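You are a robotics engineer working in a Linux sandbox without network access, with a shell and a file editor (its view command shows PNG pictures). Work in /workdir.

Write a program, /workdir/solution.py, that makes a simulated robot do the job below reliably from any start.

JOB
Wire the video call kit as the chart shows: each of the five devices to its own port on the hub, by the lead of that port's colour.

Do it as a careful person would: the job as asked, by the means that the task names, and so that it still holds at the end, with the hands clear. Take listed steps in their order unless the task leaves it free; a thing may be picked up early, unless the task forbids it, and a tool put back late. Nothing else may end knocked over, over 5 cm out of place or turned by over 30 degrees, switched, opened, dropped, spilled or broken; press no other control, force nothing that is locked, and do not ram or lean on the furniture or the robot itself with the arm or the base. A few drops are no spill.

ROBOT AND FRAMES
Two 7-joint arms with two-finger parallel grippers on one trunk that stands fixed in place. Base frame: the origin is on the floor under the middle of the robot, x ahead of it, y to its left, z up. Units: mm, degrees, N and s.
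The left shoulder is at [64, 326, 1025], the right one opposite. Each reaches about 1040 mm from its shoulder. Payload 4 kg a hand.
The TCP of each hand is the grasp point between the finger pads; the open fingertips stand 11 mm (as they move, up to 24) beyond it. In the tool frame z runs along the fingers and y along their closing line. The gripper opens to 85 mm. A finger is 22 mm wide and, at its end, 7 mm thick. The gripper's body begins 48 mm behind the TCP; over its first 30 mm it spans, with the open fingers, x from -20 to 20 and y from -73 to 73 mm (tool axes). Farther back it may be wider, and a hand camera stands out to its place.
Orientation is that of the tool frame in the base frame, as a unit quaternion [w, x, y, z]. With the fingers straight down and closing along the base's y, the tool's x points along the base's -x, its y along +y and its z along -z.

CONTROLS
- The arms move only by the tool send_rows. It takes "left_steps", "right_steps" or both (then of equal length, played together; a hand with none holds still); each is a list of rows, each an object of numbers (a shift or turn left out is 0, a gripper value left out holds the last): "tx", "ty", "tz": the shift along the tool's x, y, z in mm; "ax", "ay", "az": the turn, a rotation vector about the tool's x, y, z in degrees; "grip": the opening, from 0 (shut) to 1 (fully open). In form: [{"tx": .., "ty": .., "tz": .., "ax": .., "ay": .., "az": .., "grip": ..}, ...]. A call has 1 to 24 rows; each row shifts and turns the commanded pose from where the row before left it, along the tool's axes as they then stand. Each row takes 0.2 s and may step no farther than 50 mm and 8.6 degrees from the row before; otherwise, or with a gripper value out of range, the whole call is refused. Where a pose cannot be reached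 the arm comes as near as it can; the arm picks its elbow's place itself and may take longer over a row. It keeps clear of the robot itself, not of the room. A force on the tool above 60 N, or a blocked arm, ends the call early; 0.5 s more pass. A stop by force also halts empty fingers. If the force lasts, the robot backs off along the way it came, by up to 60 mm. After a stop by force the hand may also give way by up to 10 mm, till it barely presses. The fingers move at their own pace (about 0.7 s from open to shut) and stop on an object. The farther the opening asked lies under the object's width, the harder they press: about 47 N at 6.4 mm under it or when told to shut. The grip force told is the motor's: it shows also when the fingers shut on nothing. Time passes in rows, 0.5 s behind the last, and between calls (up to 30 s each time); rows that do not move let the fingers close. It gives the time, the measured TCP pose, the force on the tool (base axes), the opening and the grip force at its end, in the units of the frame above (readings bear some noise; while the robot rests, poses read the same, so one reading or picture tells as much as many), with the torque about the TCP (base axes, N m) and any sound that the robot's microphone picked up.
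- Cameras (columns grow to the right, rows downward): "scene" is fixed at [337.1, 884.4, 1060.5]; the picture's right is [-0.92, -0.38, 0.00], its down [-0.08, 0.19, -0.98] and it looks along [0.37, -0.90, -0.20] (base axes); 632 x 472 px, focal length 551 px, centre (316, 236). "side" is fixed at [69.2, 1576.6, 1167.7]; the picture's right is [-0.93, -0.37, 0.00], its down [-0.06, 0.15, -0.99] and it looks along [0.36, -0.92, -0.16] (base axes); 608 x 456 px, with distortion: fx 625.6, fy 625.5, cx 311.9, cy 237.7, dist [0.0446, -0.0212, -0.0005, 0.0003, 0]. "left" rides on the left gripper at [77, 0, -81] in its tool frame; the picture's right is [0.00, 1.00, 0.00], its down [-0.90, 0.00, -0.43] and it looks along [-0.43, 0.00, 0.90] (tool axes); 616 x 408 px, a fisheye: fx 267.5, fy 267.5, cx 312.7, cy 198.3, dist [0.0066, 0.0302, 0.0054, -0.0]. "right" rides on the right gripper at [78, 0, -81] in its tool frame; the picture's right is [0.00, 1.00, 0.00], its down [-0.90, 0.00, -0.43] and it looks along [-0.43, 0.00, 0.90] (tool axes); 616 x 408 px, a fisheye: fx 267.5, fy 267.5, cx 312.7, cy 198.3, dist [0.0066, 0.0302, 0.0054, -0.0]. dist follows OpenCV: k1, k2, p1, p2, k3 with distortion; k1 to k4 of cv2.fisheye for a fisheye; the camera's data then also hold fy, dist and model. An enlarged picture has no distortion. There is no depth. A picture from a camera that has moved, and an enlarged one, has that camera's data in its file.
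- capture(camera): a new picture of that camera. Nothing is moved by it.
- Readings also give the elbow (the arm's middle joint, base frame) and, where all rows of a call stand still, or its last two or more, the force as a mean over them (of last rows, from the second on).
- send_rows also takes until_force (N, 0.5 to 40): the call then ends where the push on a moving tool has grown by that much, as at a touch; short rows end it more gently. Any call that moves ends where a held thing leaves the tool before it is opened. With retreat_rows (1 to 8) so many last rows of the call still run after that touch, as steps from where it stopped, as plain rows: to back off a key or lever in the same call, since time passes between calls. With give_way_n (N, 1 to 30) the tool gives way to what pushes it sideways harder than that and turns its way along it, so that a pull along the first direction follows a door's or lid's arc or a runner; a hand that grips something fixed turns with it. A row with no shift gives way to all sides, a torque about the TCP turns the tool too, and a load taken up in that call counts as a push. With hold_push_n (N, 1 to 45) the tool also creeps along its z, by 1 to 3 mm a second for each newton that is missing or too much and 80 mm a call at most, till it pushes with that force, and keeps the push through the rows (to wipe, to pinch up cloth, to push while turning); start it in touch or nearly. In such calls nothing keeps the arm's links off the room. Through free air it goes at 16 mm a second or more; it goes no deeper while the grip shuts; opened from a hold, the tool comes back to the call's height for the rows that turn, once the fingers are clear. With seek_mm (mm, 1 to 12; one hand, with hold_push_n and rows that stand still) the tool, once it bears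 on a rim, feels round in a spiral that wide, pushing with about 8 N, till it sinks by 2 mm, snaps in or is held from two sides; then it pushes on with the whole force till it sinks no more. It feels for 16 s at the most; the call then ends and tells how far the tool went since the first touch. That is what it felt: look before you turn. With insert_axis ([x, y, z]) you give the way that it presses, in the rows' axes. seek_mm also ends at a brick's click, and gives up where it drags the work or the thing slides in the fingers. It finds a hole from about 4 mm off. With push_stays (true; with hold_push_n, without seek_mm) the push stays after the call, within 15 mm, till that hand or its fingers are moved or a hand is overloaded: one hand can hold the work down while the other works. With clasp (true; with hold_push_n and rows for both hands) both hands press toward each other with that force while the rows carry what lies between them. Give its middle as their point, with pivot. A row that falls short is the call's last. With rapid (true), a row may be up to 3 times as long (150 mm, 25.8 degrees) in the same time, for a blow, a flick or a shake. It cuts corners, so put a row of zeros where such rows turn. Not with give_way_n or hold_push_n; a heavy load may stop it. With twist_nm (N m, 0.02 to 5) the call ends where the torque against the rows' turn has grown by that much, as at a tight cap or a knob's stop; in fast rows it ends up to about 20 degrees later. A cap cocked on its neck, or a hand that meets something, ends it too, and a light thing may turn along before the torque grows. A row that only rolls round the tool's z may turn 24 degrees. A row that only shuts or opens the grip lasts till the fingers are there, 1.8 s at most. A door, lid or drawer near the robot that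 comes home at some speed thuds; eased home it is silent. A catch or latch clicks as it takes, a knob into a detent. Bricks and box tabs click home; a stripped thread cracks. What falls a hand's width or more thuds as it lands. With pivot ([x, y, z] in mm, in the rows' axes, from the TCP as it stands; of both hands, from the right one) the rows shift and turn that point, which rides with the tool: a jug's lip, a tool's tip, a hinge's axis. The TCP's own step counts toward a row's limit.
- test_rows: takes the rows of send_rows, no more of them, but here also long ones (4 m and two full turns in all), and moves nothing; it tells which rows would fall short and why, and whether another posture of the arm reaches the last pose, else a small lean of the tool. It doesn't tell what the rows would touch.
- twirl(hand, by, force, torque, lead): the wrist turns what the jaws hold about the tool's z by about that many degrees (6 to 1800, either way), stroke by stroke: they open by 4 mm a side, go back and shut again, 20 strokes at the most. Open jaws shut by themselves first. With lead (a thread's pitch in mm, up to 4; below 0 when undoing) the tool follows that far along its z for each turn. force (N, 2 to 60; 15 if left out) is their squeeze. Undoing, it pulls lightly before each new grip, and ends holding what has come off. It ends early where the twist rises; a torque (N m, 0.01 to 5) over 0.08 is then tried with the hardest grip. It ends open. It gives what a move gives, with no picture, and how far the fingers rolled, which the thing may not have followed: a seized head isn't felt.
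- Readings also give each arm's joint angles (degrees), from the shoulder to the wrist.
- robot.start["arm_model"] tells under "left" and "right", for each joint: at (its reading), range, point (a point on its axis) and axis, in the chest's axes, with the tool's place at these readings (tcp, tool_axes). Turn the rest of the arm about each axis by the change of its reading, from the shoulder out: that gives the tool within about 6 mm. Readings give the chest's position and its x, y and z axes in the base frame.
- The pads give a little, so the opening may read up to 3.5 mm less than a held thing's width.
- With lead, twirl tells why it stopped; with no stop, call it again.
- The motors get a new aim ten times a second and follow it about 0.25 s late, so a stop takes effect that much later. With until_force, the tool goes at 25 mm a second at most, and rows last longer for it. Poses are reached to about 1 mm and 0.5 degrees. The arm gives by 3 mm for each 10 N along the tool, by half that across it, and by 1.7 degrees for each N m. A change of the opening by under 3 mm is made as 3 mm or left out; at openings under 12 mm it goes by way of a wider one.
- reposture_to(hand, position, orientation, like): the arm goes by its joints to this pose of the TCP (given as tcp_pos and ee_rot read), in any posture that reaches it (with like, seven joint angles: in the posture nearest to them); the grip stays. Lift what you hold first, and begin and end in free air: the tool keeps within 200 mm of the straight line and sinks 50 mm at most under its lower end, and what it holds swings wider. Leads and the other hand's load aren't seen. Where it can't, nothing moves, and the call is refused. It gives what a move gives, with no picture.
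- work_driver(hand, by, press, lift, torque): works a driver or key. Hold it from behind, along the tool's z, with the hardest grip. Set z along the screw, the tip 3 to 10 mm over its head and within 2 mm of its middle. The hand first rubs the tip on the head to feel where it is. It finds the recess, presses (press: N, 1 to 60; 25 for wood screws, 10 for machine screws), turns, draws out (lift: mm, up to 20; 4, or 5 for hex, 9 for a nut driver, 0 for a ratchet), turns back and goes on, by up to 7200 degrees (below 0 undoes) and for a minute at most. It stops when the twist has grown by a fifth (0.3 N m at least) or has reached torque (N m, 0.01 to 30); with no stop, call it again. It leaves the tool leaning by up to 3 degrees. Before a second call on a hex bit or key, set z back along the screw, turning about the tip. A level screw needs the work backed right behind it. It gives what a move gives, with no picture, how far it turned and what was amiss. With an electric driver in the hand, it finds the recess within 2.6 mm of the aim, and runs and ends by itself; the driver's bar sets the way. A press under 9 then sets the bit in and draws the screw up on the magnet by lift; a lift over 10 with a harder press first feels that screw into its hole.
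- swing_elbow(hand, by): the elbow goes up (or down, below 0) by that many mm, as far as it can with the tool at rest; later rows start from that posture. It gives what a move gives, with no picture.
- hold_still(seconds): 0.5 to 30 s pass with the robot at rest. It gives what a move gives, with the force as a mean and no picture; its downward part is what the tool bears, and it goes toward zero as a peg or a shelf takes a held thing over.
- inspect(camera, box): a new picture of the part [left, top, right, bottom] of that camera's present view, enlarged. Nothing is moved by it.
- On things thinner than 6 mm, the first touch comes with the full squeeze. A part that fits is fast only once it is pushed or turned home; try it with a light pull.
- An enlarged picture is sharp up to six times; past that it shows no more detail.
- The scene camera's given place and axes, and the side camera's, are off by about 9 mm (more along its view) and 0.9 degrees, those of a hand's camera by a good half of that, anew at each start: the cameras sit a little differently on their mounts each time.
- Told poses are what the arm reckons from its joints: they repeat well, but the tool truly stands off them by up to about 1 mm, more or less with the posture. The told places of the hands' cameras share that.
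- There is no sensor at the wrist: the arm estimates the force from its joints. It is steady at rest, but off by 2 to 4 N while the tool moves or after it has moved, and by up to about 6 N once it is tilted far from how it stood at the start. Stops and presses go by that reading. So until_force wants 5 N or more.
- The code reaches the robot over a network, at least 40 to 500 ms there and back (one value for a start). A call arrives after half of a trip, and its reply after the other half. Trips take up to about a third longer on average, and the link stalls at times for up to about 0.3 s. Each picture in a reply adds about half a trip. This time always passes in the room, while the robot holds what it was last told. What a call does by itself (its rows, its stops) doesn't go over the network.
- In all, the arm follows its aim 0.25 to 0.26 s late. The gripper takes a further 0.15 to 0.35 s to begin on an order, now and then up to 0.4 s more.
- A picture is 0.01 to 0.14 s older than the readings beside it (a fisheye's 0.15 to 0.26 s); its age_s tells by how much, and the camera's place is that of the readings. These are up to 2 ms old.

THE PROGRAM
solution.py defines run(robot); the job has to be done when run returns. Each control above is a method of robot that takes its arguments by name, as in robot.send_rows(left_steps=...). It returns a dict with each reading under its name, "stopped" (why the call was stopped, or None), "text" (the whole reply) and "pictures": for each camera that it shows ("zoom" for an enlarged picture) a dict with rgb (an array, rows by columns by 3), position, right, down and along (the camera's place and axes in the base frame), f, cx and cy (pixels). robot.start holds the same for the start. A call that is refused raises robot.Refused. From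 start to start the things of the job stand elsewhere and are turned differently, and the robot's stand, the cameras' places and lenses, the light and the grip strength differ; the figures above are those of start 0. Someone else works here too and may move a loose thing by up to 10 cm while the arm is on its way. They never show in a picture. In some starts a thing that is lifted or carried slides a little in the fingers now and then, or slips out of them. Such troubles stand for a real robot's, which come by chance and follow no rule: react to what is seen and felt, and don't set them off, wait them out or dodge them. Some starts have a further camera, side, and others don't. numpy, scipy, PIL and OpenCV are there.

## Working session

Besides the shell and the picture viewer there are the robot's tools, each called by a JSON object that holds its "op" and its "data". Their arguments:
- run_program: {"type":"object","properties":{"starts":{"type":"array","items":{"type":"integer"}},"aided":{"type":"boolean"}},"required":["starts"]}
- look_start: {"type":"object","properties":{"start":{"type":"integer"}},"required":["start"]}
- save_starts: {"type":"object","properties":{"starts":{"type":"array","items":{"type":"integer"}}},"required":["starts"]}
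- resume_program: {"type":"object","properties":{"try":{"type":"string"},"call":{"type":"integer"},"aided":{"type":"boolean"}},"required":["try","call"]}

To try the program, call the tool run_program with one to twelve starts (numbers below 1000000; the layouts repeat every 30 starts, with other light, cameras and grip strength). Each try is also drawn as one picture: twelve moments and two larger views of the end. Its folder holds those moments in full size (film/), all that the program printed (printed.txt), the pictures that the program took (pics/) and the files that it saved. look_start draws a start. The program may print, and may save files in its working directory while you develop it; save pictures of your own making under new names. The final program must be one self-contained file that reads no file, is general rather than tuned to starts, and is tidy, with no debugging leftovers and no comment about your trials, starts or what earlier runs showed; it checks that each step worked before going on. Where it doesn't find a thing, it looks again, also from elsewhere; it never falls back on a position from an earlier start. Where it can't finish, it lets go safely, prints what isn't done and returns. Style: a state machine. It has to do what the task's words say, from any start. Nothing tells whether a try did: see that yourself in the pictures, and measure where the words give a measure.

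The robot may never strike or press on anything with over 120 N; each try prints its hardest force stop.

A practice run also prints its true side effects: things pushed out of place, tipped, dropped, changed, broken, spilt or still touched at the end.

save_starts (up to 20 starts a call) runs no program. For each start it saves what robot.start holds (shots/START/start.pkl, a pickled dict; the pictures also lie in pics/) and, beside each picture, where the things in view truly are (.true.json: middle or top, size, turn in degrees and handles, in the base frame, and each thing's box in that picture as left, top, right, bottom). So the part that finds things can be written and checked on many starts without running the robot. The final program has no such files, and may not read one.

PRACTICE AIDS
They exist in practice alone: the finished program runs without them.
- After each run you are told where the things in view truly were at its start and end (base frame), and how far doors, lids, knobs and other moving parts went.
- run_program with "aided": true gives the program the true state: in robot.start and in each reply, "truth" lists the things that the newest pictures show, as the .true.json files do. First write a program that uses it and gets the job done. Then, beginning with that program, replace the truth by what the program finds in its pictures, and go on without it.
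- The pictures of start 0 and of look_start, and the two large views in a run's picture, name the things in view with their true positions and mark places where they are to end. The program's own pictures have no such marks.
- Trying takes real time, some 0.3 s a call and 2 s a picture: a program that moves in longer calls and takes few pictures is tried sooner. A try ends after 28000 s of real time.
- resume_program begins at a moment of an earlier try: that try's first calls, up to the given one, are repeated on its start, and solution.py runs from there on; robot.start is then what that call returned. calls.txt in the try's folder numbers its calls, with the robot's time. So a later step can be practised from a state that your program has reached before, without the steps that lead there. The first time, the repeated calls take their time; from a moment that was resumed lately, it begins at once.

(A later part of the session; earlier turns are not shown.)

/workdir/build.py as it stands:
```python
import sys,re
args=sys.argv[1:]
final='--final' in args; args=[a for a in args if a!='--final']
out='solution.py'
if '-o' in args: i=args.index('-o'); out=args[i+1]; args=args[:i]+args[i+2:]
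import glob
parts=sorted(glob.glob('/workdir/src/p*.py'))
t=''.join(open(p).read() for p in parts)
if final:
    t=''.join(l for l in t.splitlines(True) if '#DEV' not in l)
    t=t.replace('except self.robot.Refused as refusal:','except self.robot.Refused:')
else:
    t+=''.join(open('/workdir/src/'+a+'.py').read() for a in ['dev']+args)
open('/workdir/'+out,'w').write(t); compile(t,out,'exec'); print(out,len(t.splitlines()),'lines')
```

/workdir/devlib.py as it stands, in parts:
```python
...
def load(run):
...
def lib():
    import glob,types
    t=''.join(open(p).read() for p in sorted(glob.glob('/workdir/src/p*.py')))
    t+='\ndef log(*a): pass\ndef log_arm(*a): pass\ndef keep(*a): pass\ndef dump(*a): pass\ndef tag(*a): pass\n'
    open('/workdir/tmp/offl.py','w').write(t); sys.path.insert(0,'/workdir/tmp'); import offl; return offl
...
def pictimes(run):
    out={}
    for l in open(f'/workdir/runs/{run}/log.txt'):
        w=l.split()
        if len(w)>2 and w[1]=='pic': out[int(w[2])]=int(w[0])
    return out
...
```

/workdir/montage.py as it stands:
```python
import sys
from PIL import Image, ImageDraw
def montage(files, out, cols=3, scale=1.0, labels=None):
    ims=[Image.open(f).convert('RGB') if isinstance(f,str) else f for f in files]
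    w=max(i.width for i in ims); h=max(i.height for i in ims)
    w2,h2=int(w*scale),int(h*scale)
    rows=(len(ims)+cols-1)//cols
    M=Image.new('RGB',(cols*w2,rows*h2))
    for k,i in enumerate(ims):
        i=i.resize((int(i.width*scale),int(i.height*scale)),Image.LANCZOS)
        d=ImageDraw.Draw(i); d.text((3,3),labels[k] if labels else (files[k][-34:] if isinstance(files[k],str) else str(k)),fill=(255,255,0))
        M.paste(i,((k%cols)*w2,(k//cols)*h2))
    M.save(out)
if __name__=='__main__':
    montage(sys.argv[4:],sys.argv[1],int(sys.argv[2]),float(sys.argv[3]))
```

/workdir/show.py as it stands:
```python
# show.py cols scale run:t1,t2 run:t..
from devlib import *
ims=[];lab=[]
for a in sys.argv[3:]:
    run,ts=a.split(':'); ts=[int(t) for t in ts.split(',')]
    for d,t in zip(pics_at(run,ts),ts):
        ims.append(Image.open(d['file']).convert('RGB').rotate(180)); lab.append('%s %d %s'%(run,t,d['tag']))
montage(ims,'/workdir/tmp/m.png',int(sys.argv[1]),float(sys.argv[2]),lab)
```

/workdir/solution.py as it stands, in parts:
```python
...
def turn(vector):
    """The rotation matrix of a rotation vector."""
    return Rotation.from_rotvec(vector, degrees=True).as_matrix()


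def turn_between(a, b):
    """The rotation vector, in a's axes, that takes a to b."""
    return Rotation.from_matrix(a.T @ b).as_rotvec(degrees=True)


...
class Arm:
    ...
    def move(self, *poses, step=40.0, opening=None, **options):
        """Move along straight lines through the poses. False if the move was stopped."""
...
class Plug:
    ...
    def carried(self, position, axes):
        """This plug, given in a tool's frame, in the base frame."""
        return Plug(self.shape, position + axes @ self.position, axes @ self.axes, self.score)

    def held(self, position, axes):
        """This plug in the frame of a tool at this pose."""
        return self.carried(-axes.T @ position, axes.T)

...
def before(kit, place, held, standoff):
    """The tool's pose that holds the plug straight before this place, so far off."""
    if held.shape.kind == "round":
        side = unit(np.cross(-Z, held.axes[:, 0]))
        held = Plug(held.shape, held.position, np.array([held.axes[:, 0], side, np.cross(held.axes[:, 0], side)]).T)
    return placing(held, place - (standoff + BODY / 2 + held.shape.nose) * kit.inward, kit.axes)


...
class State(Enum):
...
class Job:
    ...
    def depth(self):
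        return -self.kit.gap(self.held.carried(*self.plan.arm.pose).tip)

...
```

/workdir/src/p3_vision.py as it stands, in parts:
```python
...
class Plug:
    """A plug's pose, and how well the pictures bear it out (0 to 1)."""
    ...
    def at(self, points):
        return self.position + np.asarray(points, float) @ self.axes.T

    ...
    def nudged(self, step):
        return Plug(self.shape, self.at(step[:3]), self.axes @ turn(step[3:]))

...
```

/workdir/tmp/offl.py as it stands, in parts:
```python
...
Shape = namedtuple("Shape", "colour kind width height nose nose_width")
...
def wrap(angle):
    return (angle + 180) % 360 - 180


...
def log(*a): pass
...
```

View /workdir/tmp/m.png

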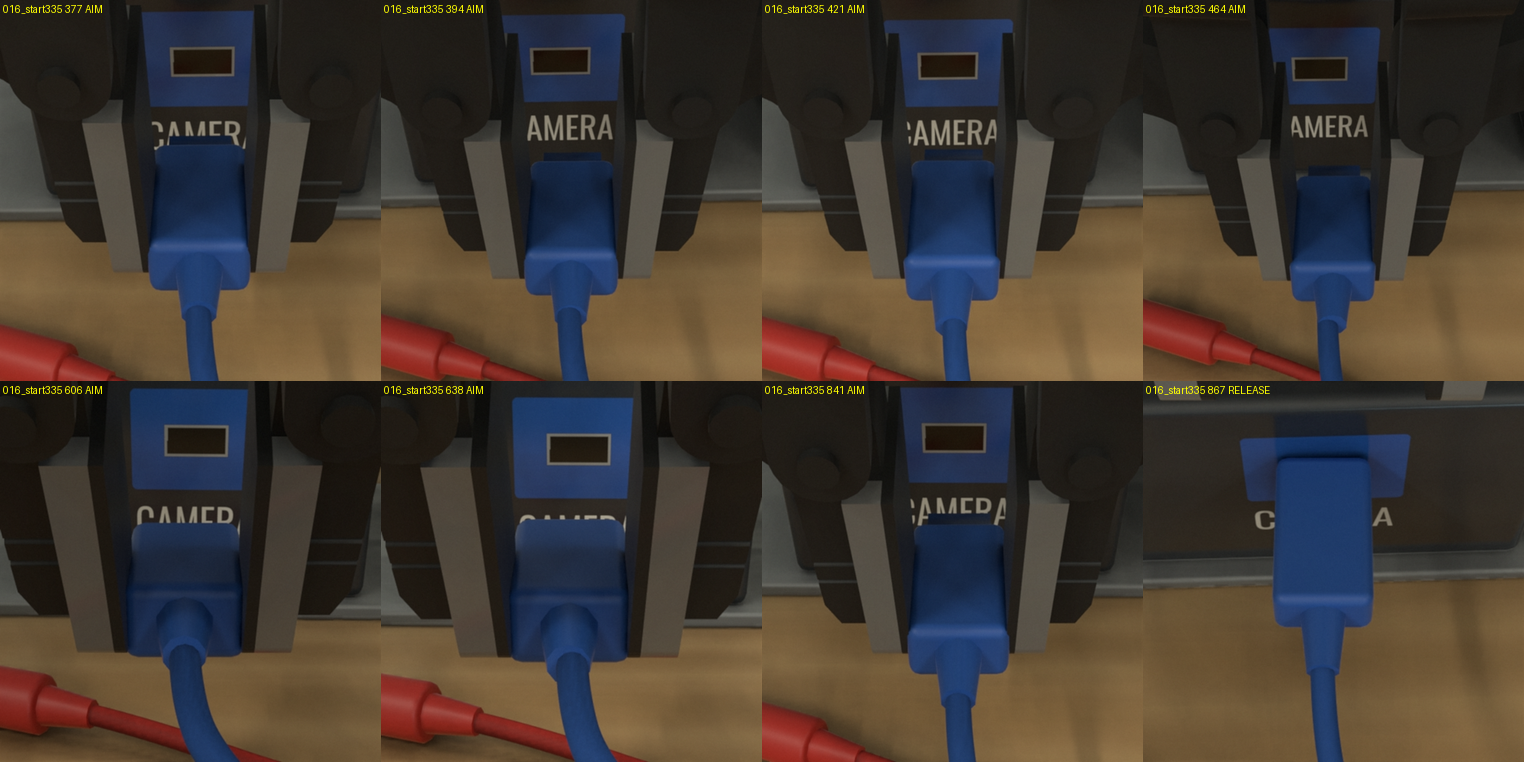

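```bash
cd /workdir; cat src/x_seek.py; cat > tmp/aims.py <<'EOF'
from devlib import *
import re,glob
S=lib()
def aims(run):
    D=load(run); T=pictimes(run); L=open(f'/workdir/runs/{run}/log.txt').read().splitlines()
    idx={}
    for i,l in enumerate(L):
        w=l.split()
        if len(w)>2 and w[1]=='pic': idx[int(w[2])]=i
    last=None
    for k,d in D:
        if k=='pic': last=d
        if k=='held' and last['tag']=='AIM':
            i=idx[last['n']]+1; pushes=[]; held=None
            while i<len(L) and L[i].split()[1]!='pic':
                w=L[i].split()
                if w[1]=='PUSH': pushes.append((int(w[3]),int(w[4]),float(w[6]),w[7]))
                if w[1]=='held': held=eval(re.search(r'\[[^\]]*\]',L[i])[0])
                i+=1
            e=S.Plug(S.Shape(*d['shape']),d['position'],d['axes'])
            if pushes and pushes[0][0]==0: e=e.nudged(np.array(held))
            tr=[t for t in last['truth'] or [] if t['name']==e.colour+' plug']
            if not tr or not pushes: continue
            mid=e.at([(e.shape.nose-10)/2,0,0])
            t=min(tr,key=lambda t:np.linalg.norm(t['centre']-mid))
            yield T[last['n']],last,e,t,mid,pushes
if __name__=='__main__':
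  for run in sys.argv[1:]:
    print(run); line=None
    for tm,last,e,t,mid,pushes in aims(run):
        if pushes[0][0]==0:
            if line: print(line)
            line='%5d %s %-6s y%4d d%s yaw%+d tilt%d z%s |'%(tm,last['hand'][0],e.colour,mid[1],np.round(t['centre']-mid,1),S.wrap(t['yaw']+90) if abs(S.wrap(t['yaw']+90))<90 else S.wrap(t['yaw']-90),t['tilt']-90,t['foot_top_z'][1]-t['foot_top_z'][0]-e.shape.height)
        line+=' '+'/'.join('%.0f'%p[2] for p in pushes)+('*' if pushes[-1][3]!='-' else '')
    print(line)
EOF
./py tmp/aims.py 016_start330 016_start332 016_start334 016_start335 016_start338 016_start339 016_start342 | sed 's/  */ /g'
```

```text
HUB=dict(red=-88,white=-44,green=0,blue=44,yellow=88)
def run(robot):
    arms = [Arm(robot, n, robot.start) for n in ("left", "right")]
    left, right = arms
    truth = {}
    for c in ('scene', 'left', 'right'):
        for t in robot.capture(camera=c)['truth']:
            if t['name'].endswith('plug'): truth[tuple(t['centre'])] = t
    def park(a): a.jump(np.array([450., 480 * a.side, 1050]), tool_axes(0, 15), a.side < 0)
    park(right); park(left)
    H = 109.3; a = left
    for col in ('red', 'blue', 'green'):
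        truth = {}
        for c in ('scene', 'left'):
            for t in robot.capture(camera=c)['truth']:
                if t['name'] == col + ' plug': truth[tuple(t['centre'])] = t
        t = min(truth.values(), key=lambda t: t['centre'][0]); sh = SHAPES[col]
        yaw = t['yaw'] + 90; d = turn(yaw * Z) @ X
        body = np.array([*t['centre'][:2], 740 + sh.height / 2]) - d * (sh.nose - 10) / 2
        R = tool_axes(yaw, 15); p = np.array([*(body - 2 * d)[:2], 744]) - TIP * R[:, 2]
        a.jump(p + 80 * Z, R); a.shift(-55 * Z, opening=sh.width + 12); a.shift(-25 * Z, step=10); a.grip(0)
        P, R = a.pose; tip = R.T @ (body + d * (15 + sh.nose) - P)
        R0 = tool_axes(0, 15); port = np.array([705, H + HUB[col], 781.8]); goal = port - R0 @ tip
        a.move((P + 100 * Z, R), (goal + [-40, 0, 80], R0), (goal - 15 * X, R0))
        for dy, dz in ((0, 0), (3, 0), (0, 3), (0, -3), (-3, 3)):
            g = goal + [0, dy, dz]
            a.move((g - 4 * X, R0)); t0 = a.readings['time']
            a.send([{}] * 2, hold_push_n=25, seek_mm=5, insert_axis=(R0.T @ X).tolist())
            log('SEEK', col, dy, dz, 'at', a.pose[0] - goal, 'nose', sh.nose, 'F', a.force, 'dt %.1f' % (a.readings['time'] - t0), a.readings['stopped'], [l for l in a.readings['text'].splitlines() if ':' not in l[:22]][:3])
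            if (dy, dz) == (0, 0) and col == 'red': log(a.readings['text'], list(a.readings))
            a.aim = (a.pose[0], R0)
            a.shift(-30 * X, step=8)
            tag(col); a.look(a.pose[0] + grid([-35, 35], [-25, 25], [-20]))
        a.move((goal - 4 * X, R0)); a.shift(30 * X, step=4); a.grip(sh.width + 10); a.shift(-60 * R0[:, 2]); park(a)
016_start330
 197 r green y -90 d[ 5. -0.4 -3. ] yaw+0 tilt7 z7.0 | -0 -2 -1 -2 -4 -1 -1
 404 l green y 110 d[-0.1 0.1 0.1] yaw+1 tilt3 z3.0 | 3/9/14*
 599 r green y -89 d[-2.2 0.4 0.6] yaw+0 tilt-2 z2.0 | 10/11/15*
 852 l blue y 450 d[-0.8 -0. 0.1] yaw+0 tilt0 z0.0 | 3/6/10*
 951 l blue y 152 d[-0. -0.6 0.7] yaw-1 tilt0 z1.0 | 3/10*
 1137 r white y-335 d[-2.3 -0. 0.9] yaw+1 tilt0 z0.0 | 5/5/9 4/5/5 5/5/6 3/3 3/4 3/3 4/6/6
 1551 l yellow y 195 d[ 0.2 -0.7 0.7] yaw+0 tilt3 z3.0 | 8/10/14*
 1646 l yellow y 317 d[-0.6 0. 1.2] yaw+0 tilt-2 z2.0 | 9/10/14*
 1806 r white y-336 d[ 0.3 -0.1 -0.2] yaw+0 tilt-2 z2.0 | 1 2 1 3/4 1 1 0
 2166 r white y-334 d[-0.6 -0.4 0. ] yaw+0 tilt-1 z1.0 | 2 2 1 1 1 2 2/5/10*
 2544 l white y 66 d[ 4.8 -0.3 -3.7] yaw+2 tilt1 z1.0 | -2 -2 -3 -2 -3 -4 -6
 2810 l white y 66 d[-0.9 -0.2 0.9] yaw+0 tilt0 z0.0 | 2 2 4/5/10*
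 2963 l red y 22 d[ 2.1 -0.3 -1.9] yaw+0 tilt5 z5.0 | 5/7/13*
 3354 r red y-208 d[ 5. 0.3 -4.3] yaw+65 tilt3 z3.0 | -4 -4 -4 3/4/13*
016_start332
 229 r green y -89 d[-1.3 -1. -0.2] yaw+0 tilt0 z0.0 | 10/15*
 338 l green y 109 d[0.1 0.9 0.1] yaw+0 tilt0 z1.0 | 9/13*
 560 l blue y 449 d[-1.4 0.8 0.9] yaw+0 tilt0 z1.0 | 4/4/5 4/4/6 3/4/5 4/4/5 2/2 3/3 3/3
 860 l blue y 449 d[-0.8 0.8 0.4] yaw+1 tilt0 z0.0 | 2/6/9 2/3 2/2 4/4/7 2/2 2/2 2/2
 1136 l blue y 449 d[-1.9 1.4 1.2] yaw+0 tilt-2 z2.0 | 6/11*
 1221 l blue y 153 d[-0.9 0.5 0.8] yaw+0 tilt0 z0.0 | 1 1 1 2/6/8 2/2 2/2 2/6/9
 1445 l blue y 153 d[-0.6 0.3 0.5] yaw+0 tilt0 z0.0 | 1 1 0 2/6/10*
 1747 l yellow y 200 d[ 0.2 -0. 1.4] yaw+0 tilt-1 z0.0 | 9/14*
 1843 l yellow y 317 d[-0.7 0.6 1.3] yaw+0 tilt-1 z1.0 | 8/12/14*
 2272 r red y-208 d[ 2. -0.7 -1.6] yaw+0 tilt0 z1.0 | 6/8/21*
 2357 l red y 21 d[-1.1 0.3 1.2] yaw+0 tilt-2 z3.0 | 10/12/16*
016_start334
 286 l blue y 203 d[-0.1 -1.5 0.6] yaw+0 tilt0 z0.0 | 3/5/10*
 413 l blue y 499 d[-0.1 -1. 1. ] yaw+1 tilt0 z0.0 | 2 2/6/10 2/2 5/5/7 1 1 1
 656 l blue y 499 d[-1.2 -0.8 1.4] yaw+0 tilt-1 z1.0 | 5/10*
 753 l green y 161 d[ 0.7 -1.4 0.5] yaw+0 tilt0 z0.0 | 8/13*
 904 r green y -39 d[-1. -1.5 -0.1] yaw+0 tilt0 z0.0 | 10/15*
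 1227 l red y 73 d[-0.1 -1.5 0.8] yaw+0 tilt0 z1.0 | 10/15*
 1452 r red y-155 d[ 5.4 -1.1 -5.9] yaw+0 tilt2 z2.0 | -5 1 -3 -2 -1 2 2/4
 1661 r red y-156 d[ 2.3 -1.2 -3.8] yaw+0 tilt0 z5.0 | -2 7/12*
 1809 l yellow y 368 d[-5.6 0.6 6.7] yaw-1 tilt-5 z8.0 | 6/6/6 6/6/6 6/6/7 5/5/5 6/8/7 5/5/5 6/6/6
 2153 r white y-284 d[-6. -0.9 3.2] yaw+1 tilt-3 z3.0 | 6/6/8 6/6/6 6/6/6 6/6/6 9/9/9 6/6/6 6/6/6
 2495 l white y 116 d[ 1.7 -2. -0.2] yaw+0 tilt0 z1.0 | 2/8*
 2806 r white y-283 d[-3.5 -0.9 1.1] yaw+0 tilt-6 z5.0 | 6/6/11 3/3 7/11*
 3018 l yellow y 248 d[ 2.8 -0.6 -0.9] yaw+0 tilt0 z1.0 | 0 6/11*
 3093 l yellow y 369 d[-7.2 -0.3 6.8] yaw+1 tilt-9 z8.0 | 11/13/13 9/9/9 10/12/12 7/7/9 4/9/9 9/9/9 6/9/9
 3337 l yellow y 367 d[-2.9 -0.8 3.3] yaw+0 tilt-2 z3.0 | 10/11/11 10/10/13 9/10/17*
016_start335
 239 l blue y 153 d[-2.7 -0.3 1.5] yaw+1 tilt0 z1.0 | 6/8/17*
 377 l blue y 450 d[-1.6 -0.4 -0.2] yaw+0 tilt0 z0.0 | 2 5/5/10 3/3 5/6/8 3/3 5/5/9 3/3
 606 l blue y 450 d[ 5.3 0.4 -1.6] yaw+1 tilt0 z0.0 | -2 0 -1 -3 -2 -0 -0
 841 l blue y 448 d[-0.2 -0.3 -0.7] yaw+0 tilt3 z2.0 | 5/6/12*
 982 l yellow y 317 d[-1.1 -0.3 1.5] yaw+0 tilt4 z5.0 | 5/5/5 2/2 5/9/16*
 1124 l yellow y 198 d[-0.8 -0.9 0.6] yaw+0 tilt0 z0.0 | 8/14*
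 1214 r green y -89 d[-2.4 -0.1 0.2] yaw+1 tilt0 z0.0 | 8/10/16*
 1406 l green y 108 d[-2.5 -0.8 1. ] yaw+0 tilt-2 z2.0 | 4/10/17*
 1572 r white y-337 d[ 3.9 -0.4 -4.8] yaw-1 tilt3 z3.0 | -4 -4 -4 -1 -4 -3 -4
 1765 r white y-335 d[-1.3 -0.1 -0.1] yaw+0 tilt2 z1.0 | 2/10*
 1856 l white y 65 d[-1.3 -0.5 0.6] yaw+0 tilt0 z0.0 | 4/11*
 2010 l red y 22 d[-5.5 -0.4 3.2] yaw+0 tilt-2 z2.0 | 13/14/21*
 2112 r red y-207 d[-2.4 -0.2 0.8] yaw-1 tilt-2 z3.0 | 10/16*
016_start338
 223 r green y-140 d[-1.9 0.5 1.5] yaw+1 tilt0 z0.0 | 10/11/15*
 322 l green y 60 d[-1.3 -1.7 -0.2] yaw+1 tilt0 z0.0 | 8/10/14*
 430 l blue y 402 d[-0.9 -1. 0.1] yaw+0 tilt0 z1.0 | 2 3/6/10*
 532 l blue y 104 d[-1.5 -1.7 0.7] yaw+0 tilt0 z1.0 | 2 5/11*
 668 r yellow y 147 d[-1.5 -0. 1. ] yaw+0 tilt0 z0.0 | 9/10/14*
 755 l yellow y 268 d[-1.9 -1.3 1.4] yaw+0 tilt-3 z3.0 | 9/11/16*
 925 r white y-384 d[-0.2 0. 1.2] yaw+1 tilt0 z1.0 | 3/4/5 3/3 1 2 1 3/3 1
 1146 r white y-384 d[ 0.8 -0.3 -0.5] yaw+0 tilt-1 z1.0 | -0 2 -1 2 -0 -0 0
 1339 r white y-385 d[ 1.7 -0.6 -1.2] yaw-1 tilt-1 z1.0 | -2 -2 -2 1 -2 -0 -0
 1523 r white y-384 d[ 0.6 -0.5 -0.3] yaw+0 tilt-2 z2.0 | 1 2/4/9*
 1621 l white y 16 d[ 1.7 -0.7 -1.9] yaw+0 tilt4 z3.0 | -0 -1 -0 -0 -2 -2 -2
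 1820 l white y 17 d[ 2.7 -1.3 -3.6] yaw+0 tilt-1 z2.0 | -3 -2 -2 -2 -2 0 -2
 2024 l white y 16 d[-3.6 -1.3 2.4] yaw+0 tilt-4 z4.0 | 4/6/6 6/6/10 1 6/6/10 3/3 3/7/9 5/6/10
 2293 l white y 17 d[-1.5 -1.3 0.3] yaw+1 tilt-3 z3.0 | 4/4/10*
 2448 l red y -24 d[-2. -1.3 -0.1] yaw+0 tilt-2 z5.0 | 9/11/16*
 2552 r red y-257 d[ 2.4 -0. -3.6] yaw+1 tilt7 z8.0 | 5/20/20
 2623 r red y-258 d[-2.2 0. 0.4] yaw+0 tilt0 z0.0 | 11/16*
016_start339
 357 r white y 16 d[-1.4 0.9 0.7] yaw+0 tilt0 z0.0 | 2/3 3/4 0 -0 -0 1 3/6/6
 620 r white y-386 d[-1.1 0.1 0.5] yaw+0 tilt0 z1.0 | 3/6/10*
 724 l white y 15 d[-2. -1. 0.8] yaw+0 tilt0 z0.0 | 4/4/11*
 906 l red y -31 d[-0.7 -0.8 0.3] yaw+0 tilt1 z3.0 | 9/11/16*
 1017 r red y-259 d[-1.8 0.2 1.1] yaw+0 tilt0 z1.0 | 10/11/16*
 1172 l blue y 105 d[-0.6 -0.2 0.2] yaw+0 tilt0 z1.0 | 3/5/10*
 1268 l blue y 400 d[-1.1 -0.4 -0.1] yaw+0 tilt0 z1.0 | 3/5/8 5/6/8 3/3 3/5/8 2/3 2/6/8 3/3
 1525 l blue y 399 d[-2.6 -0.2 0.5] yaw+0 tilt-2 z1.0 | 5/8/11*
 1770 r green y-139 d[-2.2 0.6 2.1] yaw+0 tilt0 z1.0 | 5/5/5 4/5/5 5/5/5 2/2 4/5/5 5/5/5 3/5/5
 2219 r green y-139 d[-1.1 0.6 0.4] yaw+0 tilt0 z0.0 | 8/14*
 2309 l green y 58 d[ 0.3 -0.8 -0.9] yaw+1 tilt2 z2.0 | 7/9/13*
016_start342
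 235 l green y 209 d[-0.2 -0.4 0.7] yaw+0 tilt0 z0.0 | 8/14*
 370 l green y 10 d[ 0.9 -0.6 -0.5] yaw+0 tilt0 z0.0 | 2 6/7/13*
 529 l yellow y 416 d[-1. 0.2 0.3] yaw+0 tilt0 z0.0 | 9/14*
 618 l yellow y 297 d[-0.8 -0.1 0.7] yaw-1 tilt0 z0.0 | 7/12/14*
 795 r white y-233 d[-3.6 -1.4 0. ] yaw+0 tilt0 z0.0 | 5/6/13 3/4/9 4/8/9 4/4/14 2 4/7/12*
 1117 l white y 166 d[-0.4 -0. 0.1] yaw+0 tilt-2 z2.0 | 1 0 0 0 -0 -1 0
 1313 l white y 165 d[ 2.3 -0.2 -1.9] yaw+0 tilt0 z1.0 | -1 1 -2 1 -2 2 -2
 1506 l white y 165 d[ 1.6 -0.6 -1.3] yaw+0 tilt-1 z2.0 | -1 -0 -1 -1 -1 -1 -1
 1696 l white y 165 d[ 1. -0.5 -1. ] yaw+0 tilt-1 z1.0 | 0 -0 -0 -0 -0 0 -0
 1982 l white y 165 d[-0.7 -0.5 -0.6] yaw+0 tilt-1 z1.0 | 4/6/9*
 2176 l red y 120 d[ 0.7 -0.1 -0.6] yaw+0 tilt-2 z4.0 | 10/22/23
 2409 l blue y 252 d[-1.3 0.2 0.4] yaw+0 tilt3 z2.0 | 4/6/13*
 2503 l blue y 550 d[-1.4 -0.1 0.2] yaw+0 tilt0 z0.0 | 3/6/10 3/5/5 3/3 4/5/6 3/3 3/3 3/3
 2740 l blue y 550 d[ 1.3 -0.1 -0.7] yaw+0 tilt0 z1.0 | 2/4/10*
```

```bash
cd /workdir; grep -l SEEK runs/*/log.txt runs/*/printed.txt 2>/dev/null; for f in $(grep -l SEEK runs/*/log.txt runs/*/printed.txt 2>/dev/null); do echo $f; grep SEEK $f | cut -c1-330; done; grep -l "seek_mm" runs/*/solution.py
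```

```text
runs/013_start0/log.txt
runs/013_start0/log.txt
   49 SEEK red 0 0 at [18.9 -1.2  1.4] nose 14 F [-2.5  1.3  1.3] dt 6.2 stopped in row 2 (left hand): it sank and bears again, or is held from two sides; the commanded pose is now the measured one ["left joints allow a turn about the tool's z of: [40.0, -320.0]", 'the left tool went since the first touch: [13.5, -0.8, 1.1]', 's
   66 SEEK red 3 0 at [16.7 -0.9  1.9] nose 14 F [-1.5  0.9 -0.8] dt 4.0 stopped in row 2 (left hand): it sank and bears again, or is held from two sides; the commanded pose is now the measured one ["left joints allow a turn about the tool's z of: [40.0, -320.0]", 'the left tool went since the first touch: [11.4, -3.5, 0.0]', 's
  109 SEEK red 0 3 at [14.6 -2.6  2.5] nose 14 F [-7.7  5.4  5.1] dt 18.0 None ["left joints allow a turn about the tool's z of: [40.0, -320.0]", 'the left tool went since the first touch: [3.5, -1.5, -1.4]']
  147 SEEK red 0 -3 at [15.6 -1.5  2.4] nose 14 F [-2.3  0.7 -1. ] dt 14.5 stopped in row 2 (left hand): it sank and bears again, or is held from two sides; the commanded pose is now the measured one ["left joints allow a turn about the tool's z of: [40.0, -320.0]", 'the left tool went since the first touch: [8.0, -1.3, 7.5]', '
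  194 SEEK red -3 3 at [12.7 -1.4  2.3] nose 14 F [ -5.6 -10.8   9.4] dt 17.8 None ["left joints allow a turn about the tool's z of: [30.0, -320.0]", 'the left tool went since the first touch: [1.2, 0.6, -1.8]']
  258 SEEK blue 0 0 at [ 9.  -0.4  3.4] nose 9 F [-1.3  1.2 -1.6] dt 11.8 stopped in row 2 (left hand): it sank and bears again, or is held from two sides; the commanded pose is now the measured one ["left joints allow a turn about the tool's z of: [50.0, -360.0]", 'the left tool went since the first touch: [7.0, -0.6, 4.3]', 's
  298 SEEK blue 3 0 at [ 9.5 -0.8  6.2] nose 9 F [-8.2 -1.2  0.7] dt 17.6 None ["left joints allow a turn about the tool's z of: [40.0, -350.0]", 'the left tool went since the first touch: [5.6, -3.4, 6.2]']
  342 SEEK blue 0 3 at [10.8 -2.1  8.5] nose 9 F [-11.4  12.6   8.1] dt 17.6 None ["left joints allow a turn about the tool's z of: [30.0, -340.0]", 'the left tool went since the first touch: [4.5, -4.0, 6.0]']
  386 SEEK blue 0 -3 at [ 9.2 -4.2 -2.6] nose 9 F [-14.7  -1.3  -3.8] dt 18.0 None ["left joints allow a turn about the tool's z of: [30.0, -340.0]", 'the left tool went since the first touch: [0.6, 5.2, 2.7]']
  409 SEEK blue -3 3 at [15.3 -1.3 11.9] nose 9 F [-4.6  2.1  1.2] dt 8.2 stopped in row 2 (left hand): it sank and bears again, or is held from two sides; the commanded pose is now the measured one ["left joints allow a turn about the tool's z of: [20.0, -330.0]", 'the left tool went since the first touch: [6.8, 2.3, -0.1]', 's
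  459 SEEK green 0 0 at [14.3 -0.8  1.5] nose 13 F [-2.4  1.3  0.2] dt 4.6 stopped in row 2 (left hand): it sank and bears again, or is held from two sides; the commanded pose is now the measured one ["left joints allow a turn about the tool's z of: [50.0, -360.0]", 'the left tool went since the first touch: [6.8, -0.1, 1.1]', '
  477 SEEK green 3 0 at [10.5 -0.7  2.1] nose 13 F [-1.   0.3 -0.2] dt 5.5 stopped in row 2 (left hand): it sank and bears again, or is held from two sides; the commanded pose is now the measured one ["left joints allow a turn about the tool's z of: [50.0, -360.0]", 'the left tool went since the first touch: [8.9, -3.1, 2.6]', '
  501 SEEK green 0 3 at [ 9.4 -0.   3.1] nose 13 F [-2.8  1.4 -1.4] dt 8.6 stopped in row 2 (left hand): it sank and bears again, or is held from two sides; the commanded pose is now the measured one ["left joints allow a turn about the tool's z of: [50.0, -360.0]", 'the left tool went since the first touch: [2.9, 0.2, 0.1]', 's
  525 SEEK green 0 -3 at [ 9.2 -0.7  4.5] nose 13 F [-1.5 -0.1  0. ] dt 7.7 stopped in row 2 (left hand): it sank and bears again, or is held from two sides; the commanded pose is now the measured one ["left joints allow a turn about the tool's z of: [50.0, -360.0]", 'the left tool went since the first touch: [6.4, -0.2, 6.7]', 
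  542 SEEK green -3 3 at [ 9.6 -1.1  5.9] nose 13 F [-2.3  0.6 -0.2] dt 4.7 stopped in row 2 (left hand): it sank and bears again, or is held from two sides; the commanded pose is now the measured one ["left joints allow a turn about the tool's z of: [50.0, -360.0]", 'the left tool went since the first touch: [5.9, 2.7, 3.3]', '
runs/013_start0/solution.py
```

```bash
cd /workdir; ./py show.py 4 0.62 016_start342:1117,1313,1696,1982 016_start330:1806,2166 016_start339:357,620
```

```text
(no output)
```

View /workdir/tmp/m.png

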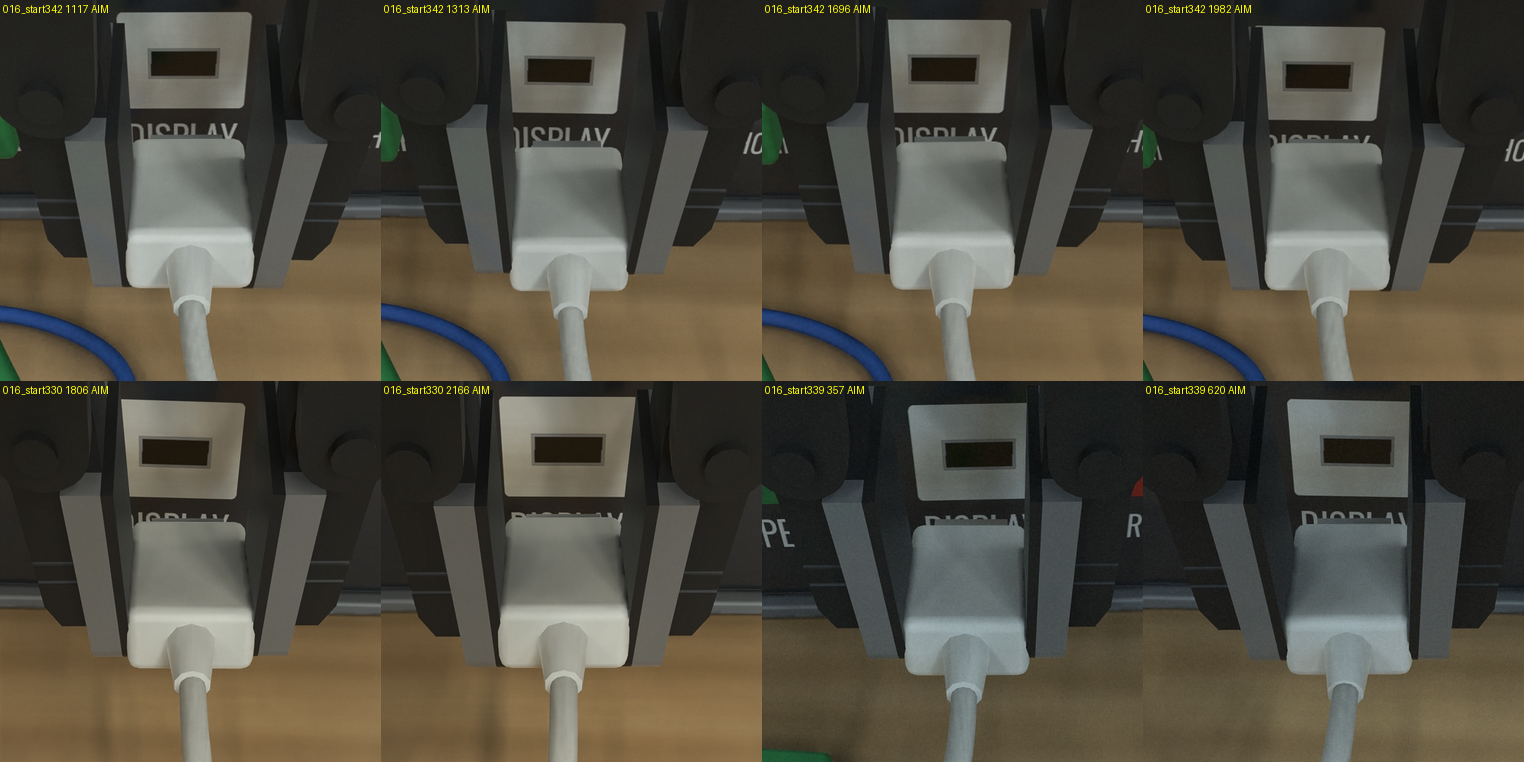

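```bash
cd /workdir; awk '$1>=395 && $1<=416' runs/016_start335/log.txt | cut -c1-420; echo; awk '$1>=845 && $1<=862' runs/016_start335/log.txt | grep -v PUSH| cut -c1-330; echo; awk '$1>=1765 && $1<=1790' runs/016_start339/log.txt | grep "until" | cut -c1-330
```

```text
  398   . rows 3  l [668.4 449.  805.2] err [ 0.2 -1.  -0.9] 0.6 F [-0.6 -0.6 -0.1] w 16.8 t 306.9 J [-42  72 -74  76  72  71 152]  
  400   . rows 1  l [668.9 450.6 806.9] err [ 0.7 -0.7 -0.3] 0.5 F [ 0.6 -0.1  0.2] w 16.8 t 307.6 J [-42  72 -74  75  72  71 153]  
  405   . rows 12 {'until_force': 9} l [678.5 450.8 806.5] err [0. 0. 0.] 0.0 F [ 0.5  1.4 -2. ] w 16.8 t 310.4 J [-41  72 -73  72  71  72 154] stopped in row 11 (left hand): the force on the tool changed by as much as was asked; the commanded pose now lies on the row's line, as far along as the tool got 
  405 PUSH blue 1 9 depth 4.9 - off [0.7 1.4] [ 0.5  1.4 -2. ]
  409   . rows 10 {'until_force': 18} l [678.6 450.8 806.4] err [0. 0. 0.] 0.0 F [-3.3 -0.6  1.2] w 16.8 t 312.6 J [-41  72 -73  72  71  72 154] stopped in row 8 (left hand): the force on the tool changed by as much as was asked; the commanded pose now lies on the row's line, as far along as the tool got 
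  409 PUSH blue 1 18 depth 5.1 - off [0.7 1.4] [-3.3 -0.6  1.2]
  414   . rows 13 {'until_force': 40} l [685.4 451.1 805.9] err [-25.1   0.3  -0.5] 3.7 F [-33.7  -5.2   6.7] w 16.8 t 315.8 J [-37  73 -72  65  69  77 158]  
  414 PUSH blue 1 40 depth 10.4 - off [ 0.9 -1.1] [-33.7  -5.2   6.7]

  845   . rows 4  l [668.8 448.4 804.4] err [-1.6 -1.2 -0.7] 0.5 F [-0.5  0.3 -0.4] w 17.2 t 609.2 J [-39  72 -72  70  68  75 156]  
  847   . rows 1  l [670.6 450.3 805.8] err [-1.2 -0.8  0.1] 0.5 F [ 0.  -0.2 -1.4] w 17.2 t 610.0 J [-39  72 -72  69  68  76 157]  
  851   . rows 12 {'until_force': 9} l [679.9 450.6 807. ] err [0. 0. 0.] 0.0 F [-0.7  0.5  2.3] w 17.2 t 612.5 J [-38  72 -72  66  68  77 158] stopped in row 10 (left hand): the force on the tool changed by as much as was asked; the commanded pose now lies on the row's line, as far along as the tool got 
  855   . rows 10 {'until_force': 18} l [681.6 450.7 807.3] err [0. 0. 0.] 0.0 F [-3.3  2.   2.8] w 16.8 t 614.8 J [-37  73 -71  65  67  77 159] stopped in row 8 (left hand): the force on the tool changed by as much as was asked; the commanded pose now lies on the row's line, as far along as the tool got 
  861   . rows 13 {'until_force': 40} l [688.7 451.1 805.4] err [-23.9   0.4  -1.9] 3.4 F [-31.7  -4.9   7. ] w 16.8 t 618.0 J [-33  74 -71  57  66  82 163]  ['heard: snap']
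  861 == RELEASE

 1768   . rows 24 {'until_force': 16} r [ 637.3 -137.4  804.6] err [-0.7  0.4 -0.2] 0.3 F [-0.9  0.2  1.7] w 16.0 t 1357.8 J [   6   55  -34   75 -136  -58  -51]  
 1784   . rows 15 {'until_force': 9} r [ 674.6 -139.2  803. ] err [0. 0. 0.] 0.0 F [-2.4 -0.1 -1.7] w 16.0 t 1366.6 J [   5   60  -35   65 -138  -62  -45] stopped in row 12 (right hand): the force on the tool changed by as much as was asked; the commanded pose now lies on the row's line, as far along as the tool got 
 1788   . rows 13 {'until_force': 18} r [ 674.7 -139.1  803.2] err [0. 0. 0.] 0.0 F [-3.6  0.3 -2.9] w 16.0 t 1369.2 J [   5   60  -35   65 -138  -62  -44] stopped in row 8 (right hand): the force on the tool changed by as much as was asked; the commanded pose now lies on the row's line, as far along as the tool got 
```

```bash
cd /workdir; ./py show.py 4 0.62 016_start339:1770,1800,1830,2219 016_start332:560,860,1136,1221; ./lg 016_start339 1717 1860 | grep -E "close|grip|held|hole|touch"
```

```text
 1717 plan wire r green flat [634. 61.] -> -140 [] grip 4.7 cost 7.9
 1728 close flat [634.7 60.1 746.8] yaw 83.2 pitch -1.2 roll -0.8 [[1.0, 1.0], [0.96, 0.93]]
 1728 grip 28 [-2. 0. 21.4] tilt 8 lean -7 cost 4.7
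 1733 touch True short -2.1
 1737 held green [2.7, -0.3, 0.0, -2.2, -0.0, 0.8] tip [2.7 0. 0. ] score 1.00 w 16.0
 1770 held green [0.5, 0.3, 0.0, -1.5, -0.1, 0.2] tip [0.5 0.3 0.1] score 1.00 w 16.0
 1770 hole green [0.0, -0.72, -0.06]
 1804 held green [0.4, 0.2, 0.1, -1.0, -0.2, -0.3] tip [0.4 0. 0.1] score 1.00 w 16.0
 1804 hole green [0.0, -0.57, -0.82]
 1836 held green [0.2, 0.3, 0.1, -1.0, -0.2, -0.3] tip [0.2 0.2 0.1] score 1.00 w 16.0
 1836 hole green [0.0, -0.5, -0.53]
```

View /workdir/tmp/m.png

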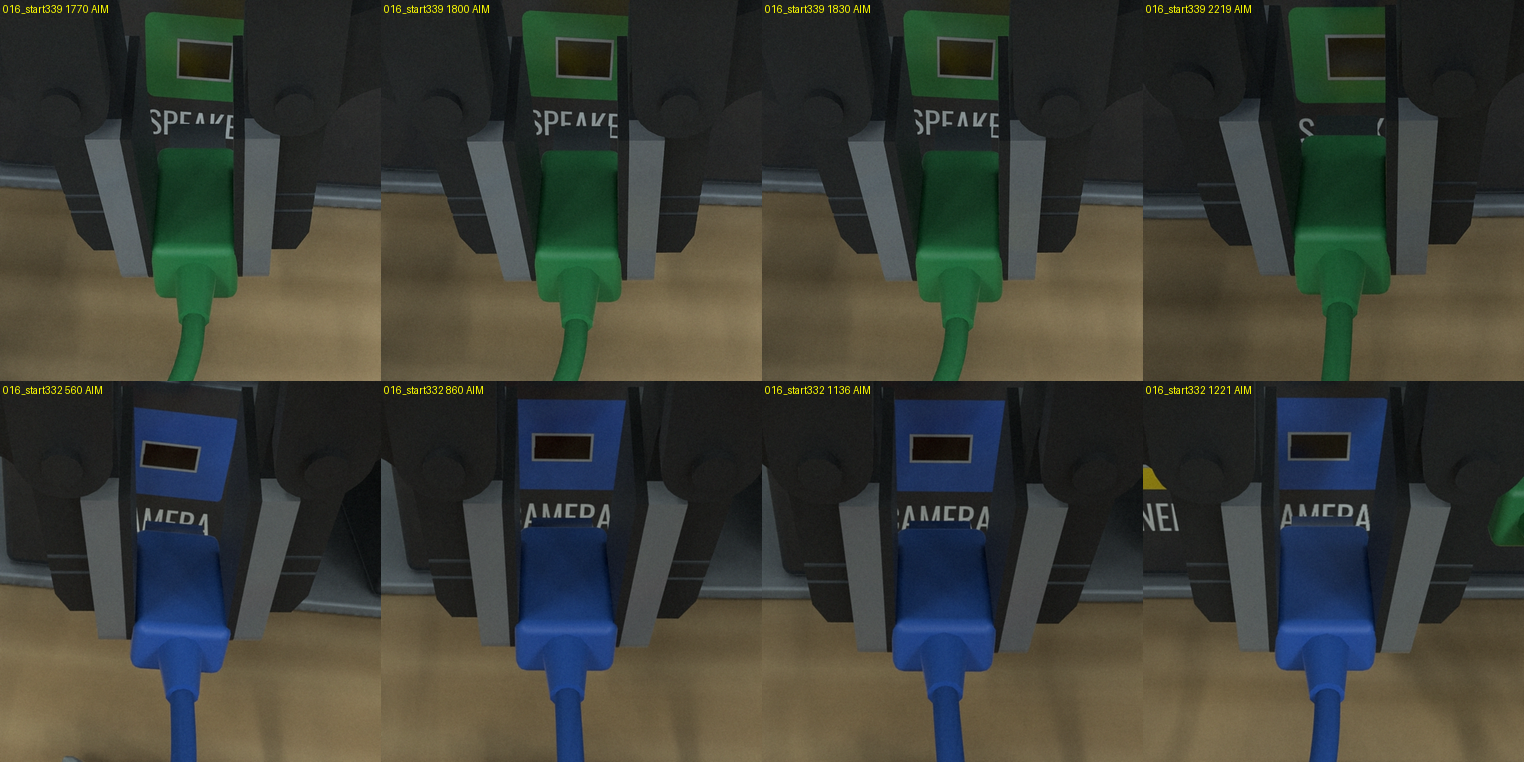

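```bash
cd /workdir; cat > src/x_probe.py <<'EOF'

class Probe(Job):
    done = set()
    def probe(self, name, off=(0, 0), rot=(0, 0, 0)):
        arm, inward = self.plan.arm, self.kit.inward
        target = self.hole + [0, *off]
        def pose(gap):
            p, R = before(self.kit, target, self.held, gap)
            tip = target - gap * inward; Q = turn(np.array(rot, float))
            return tip + Q @ (p - tip), Q @ R
        arm.move(pose(12), step=10)
        arm.move(pose(4), step=4)
        a = self.held.carried(*arm.pose).tip - self.hole
        arm.move(pose(-self.held.shape.nose - 8), step=1.5, until_force=8)
        now = self.held.carried(*arm.pose)
        ang = turn_between(self.kit.axes, now.axes)
        log('PROBE', self.held.colour, arm.name[0], name, list(off), list(rot), np.round(a, 2).tolist(), np.round(now.tip - self.hole, 2).tolist(), np.round(ang, 1).tolist(), arm.heard or '-')
        if arm.heard: raise StopIteration
        d = self.depth()
        arm.move(pose(8), step=5)
        return d
    def insert(self):
        c = self.held.colour
        if c not in self.done and abs(self.plan.plug.pitch) < 0.5:
            self.done.add(c)
            try:
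                zs = np.arange(-4, 4.1, 1); ds = np.array([self.probe('z', (0, float(z))) for z in zs])
                z0 = float(zs[ds > ds.max() - 1.2].mean())
                ys = np.arange(-3, 3.1, 0.6).round(1); ds = np.array([self.probe('y', (float(y), z0)) for y in ys])
                y0 = float(ys[ds > ds.max() - 1.2].mean())
                for r in (-9, -6, -4, -2, 2, 4, 6, 9): self.probe('roll', (y0, z0), (r, 0, 0))
                for r in (-9, -6, -3, 3, 6, 9): self.probe('pitch', (y0, z0), (0, r, 0))
                for r in (-6, -3, 3, 6): self.probe('yaw', (y0, z0), (0, 0, r))
                self.probe('again', (y0, z0))
            except StopIteration:
                return State.RELEASE
            return State.AIM
        return super().insert()
    def choose(self):
        if len(self.done) == 5 or max(arm.readings["time"] for arm in self.arms) > 1500: return State.FINISH
        for c in self.done: self.failures[c, 'wire'] = 8; self.failures[c, 'move'] = 8; self.failures[c, 'pull'] = 8
        return super().choose()
def run(robot): Probe(robot).run()
EOF
cp solution.py tmp/solution_016.py; python3 build.py x_probe
```

```text
solution.py 1567 lines
```

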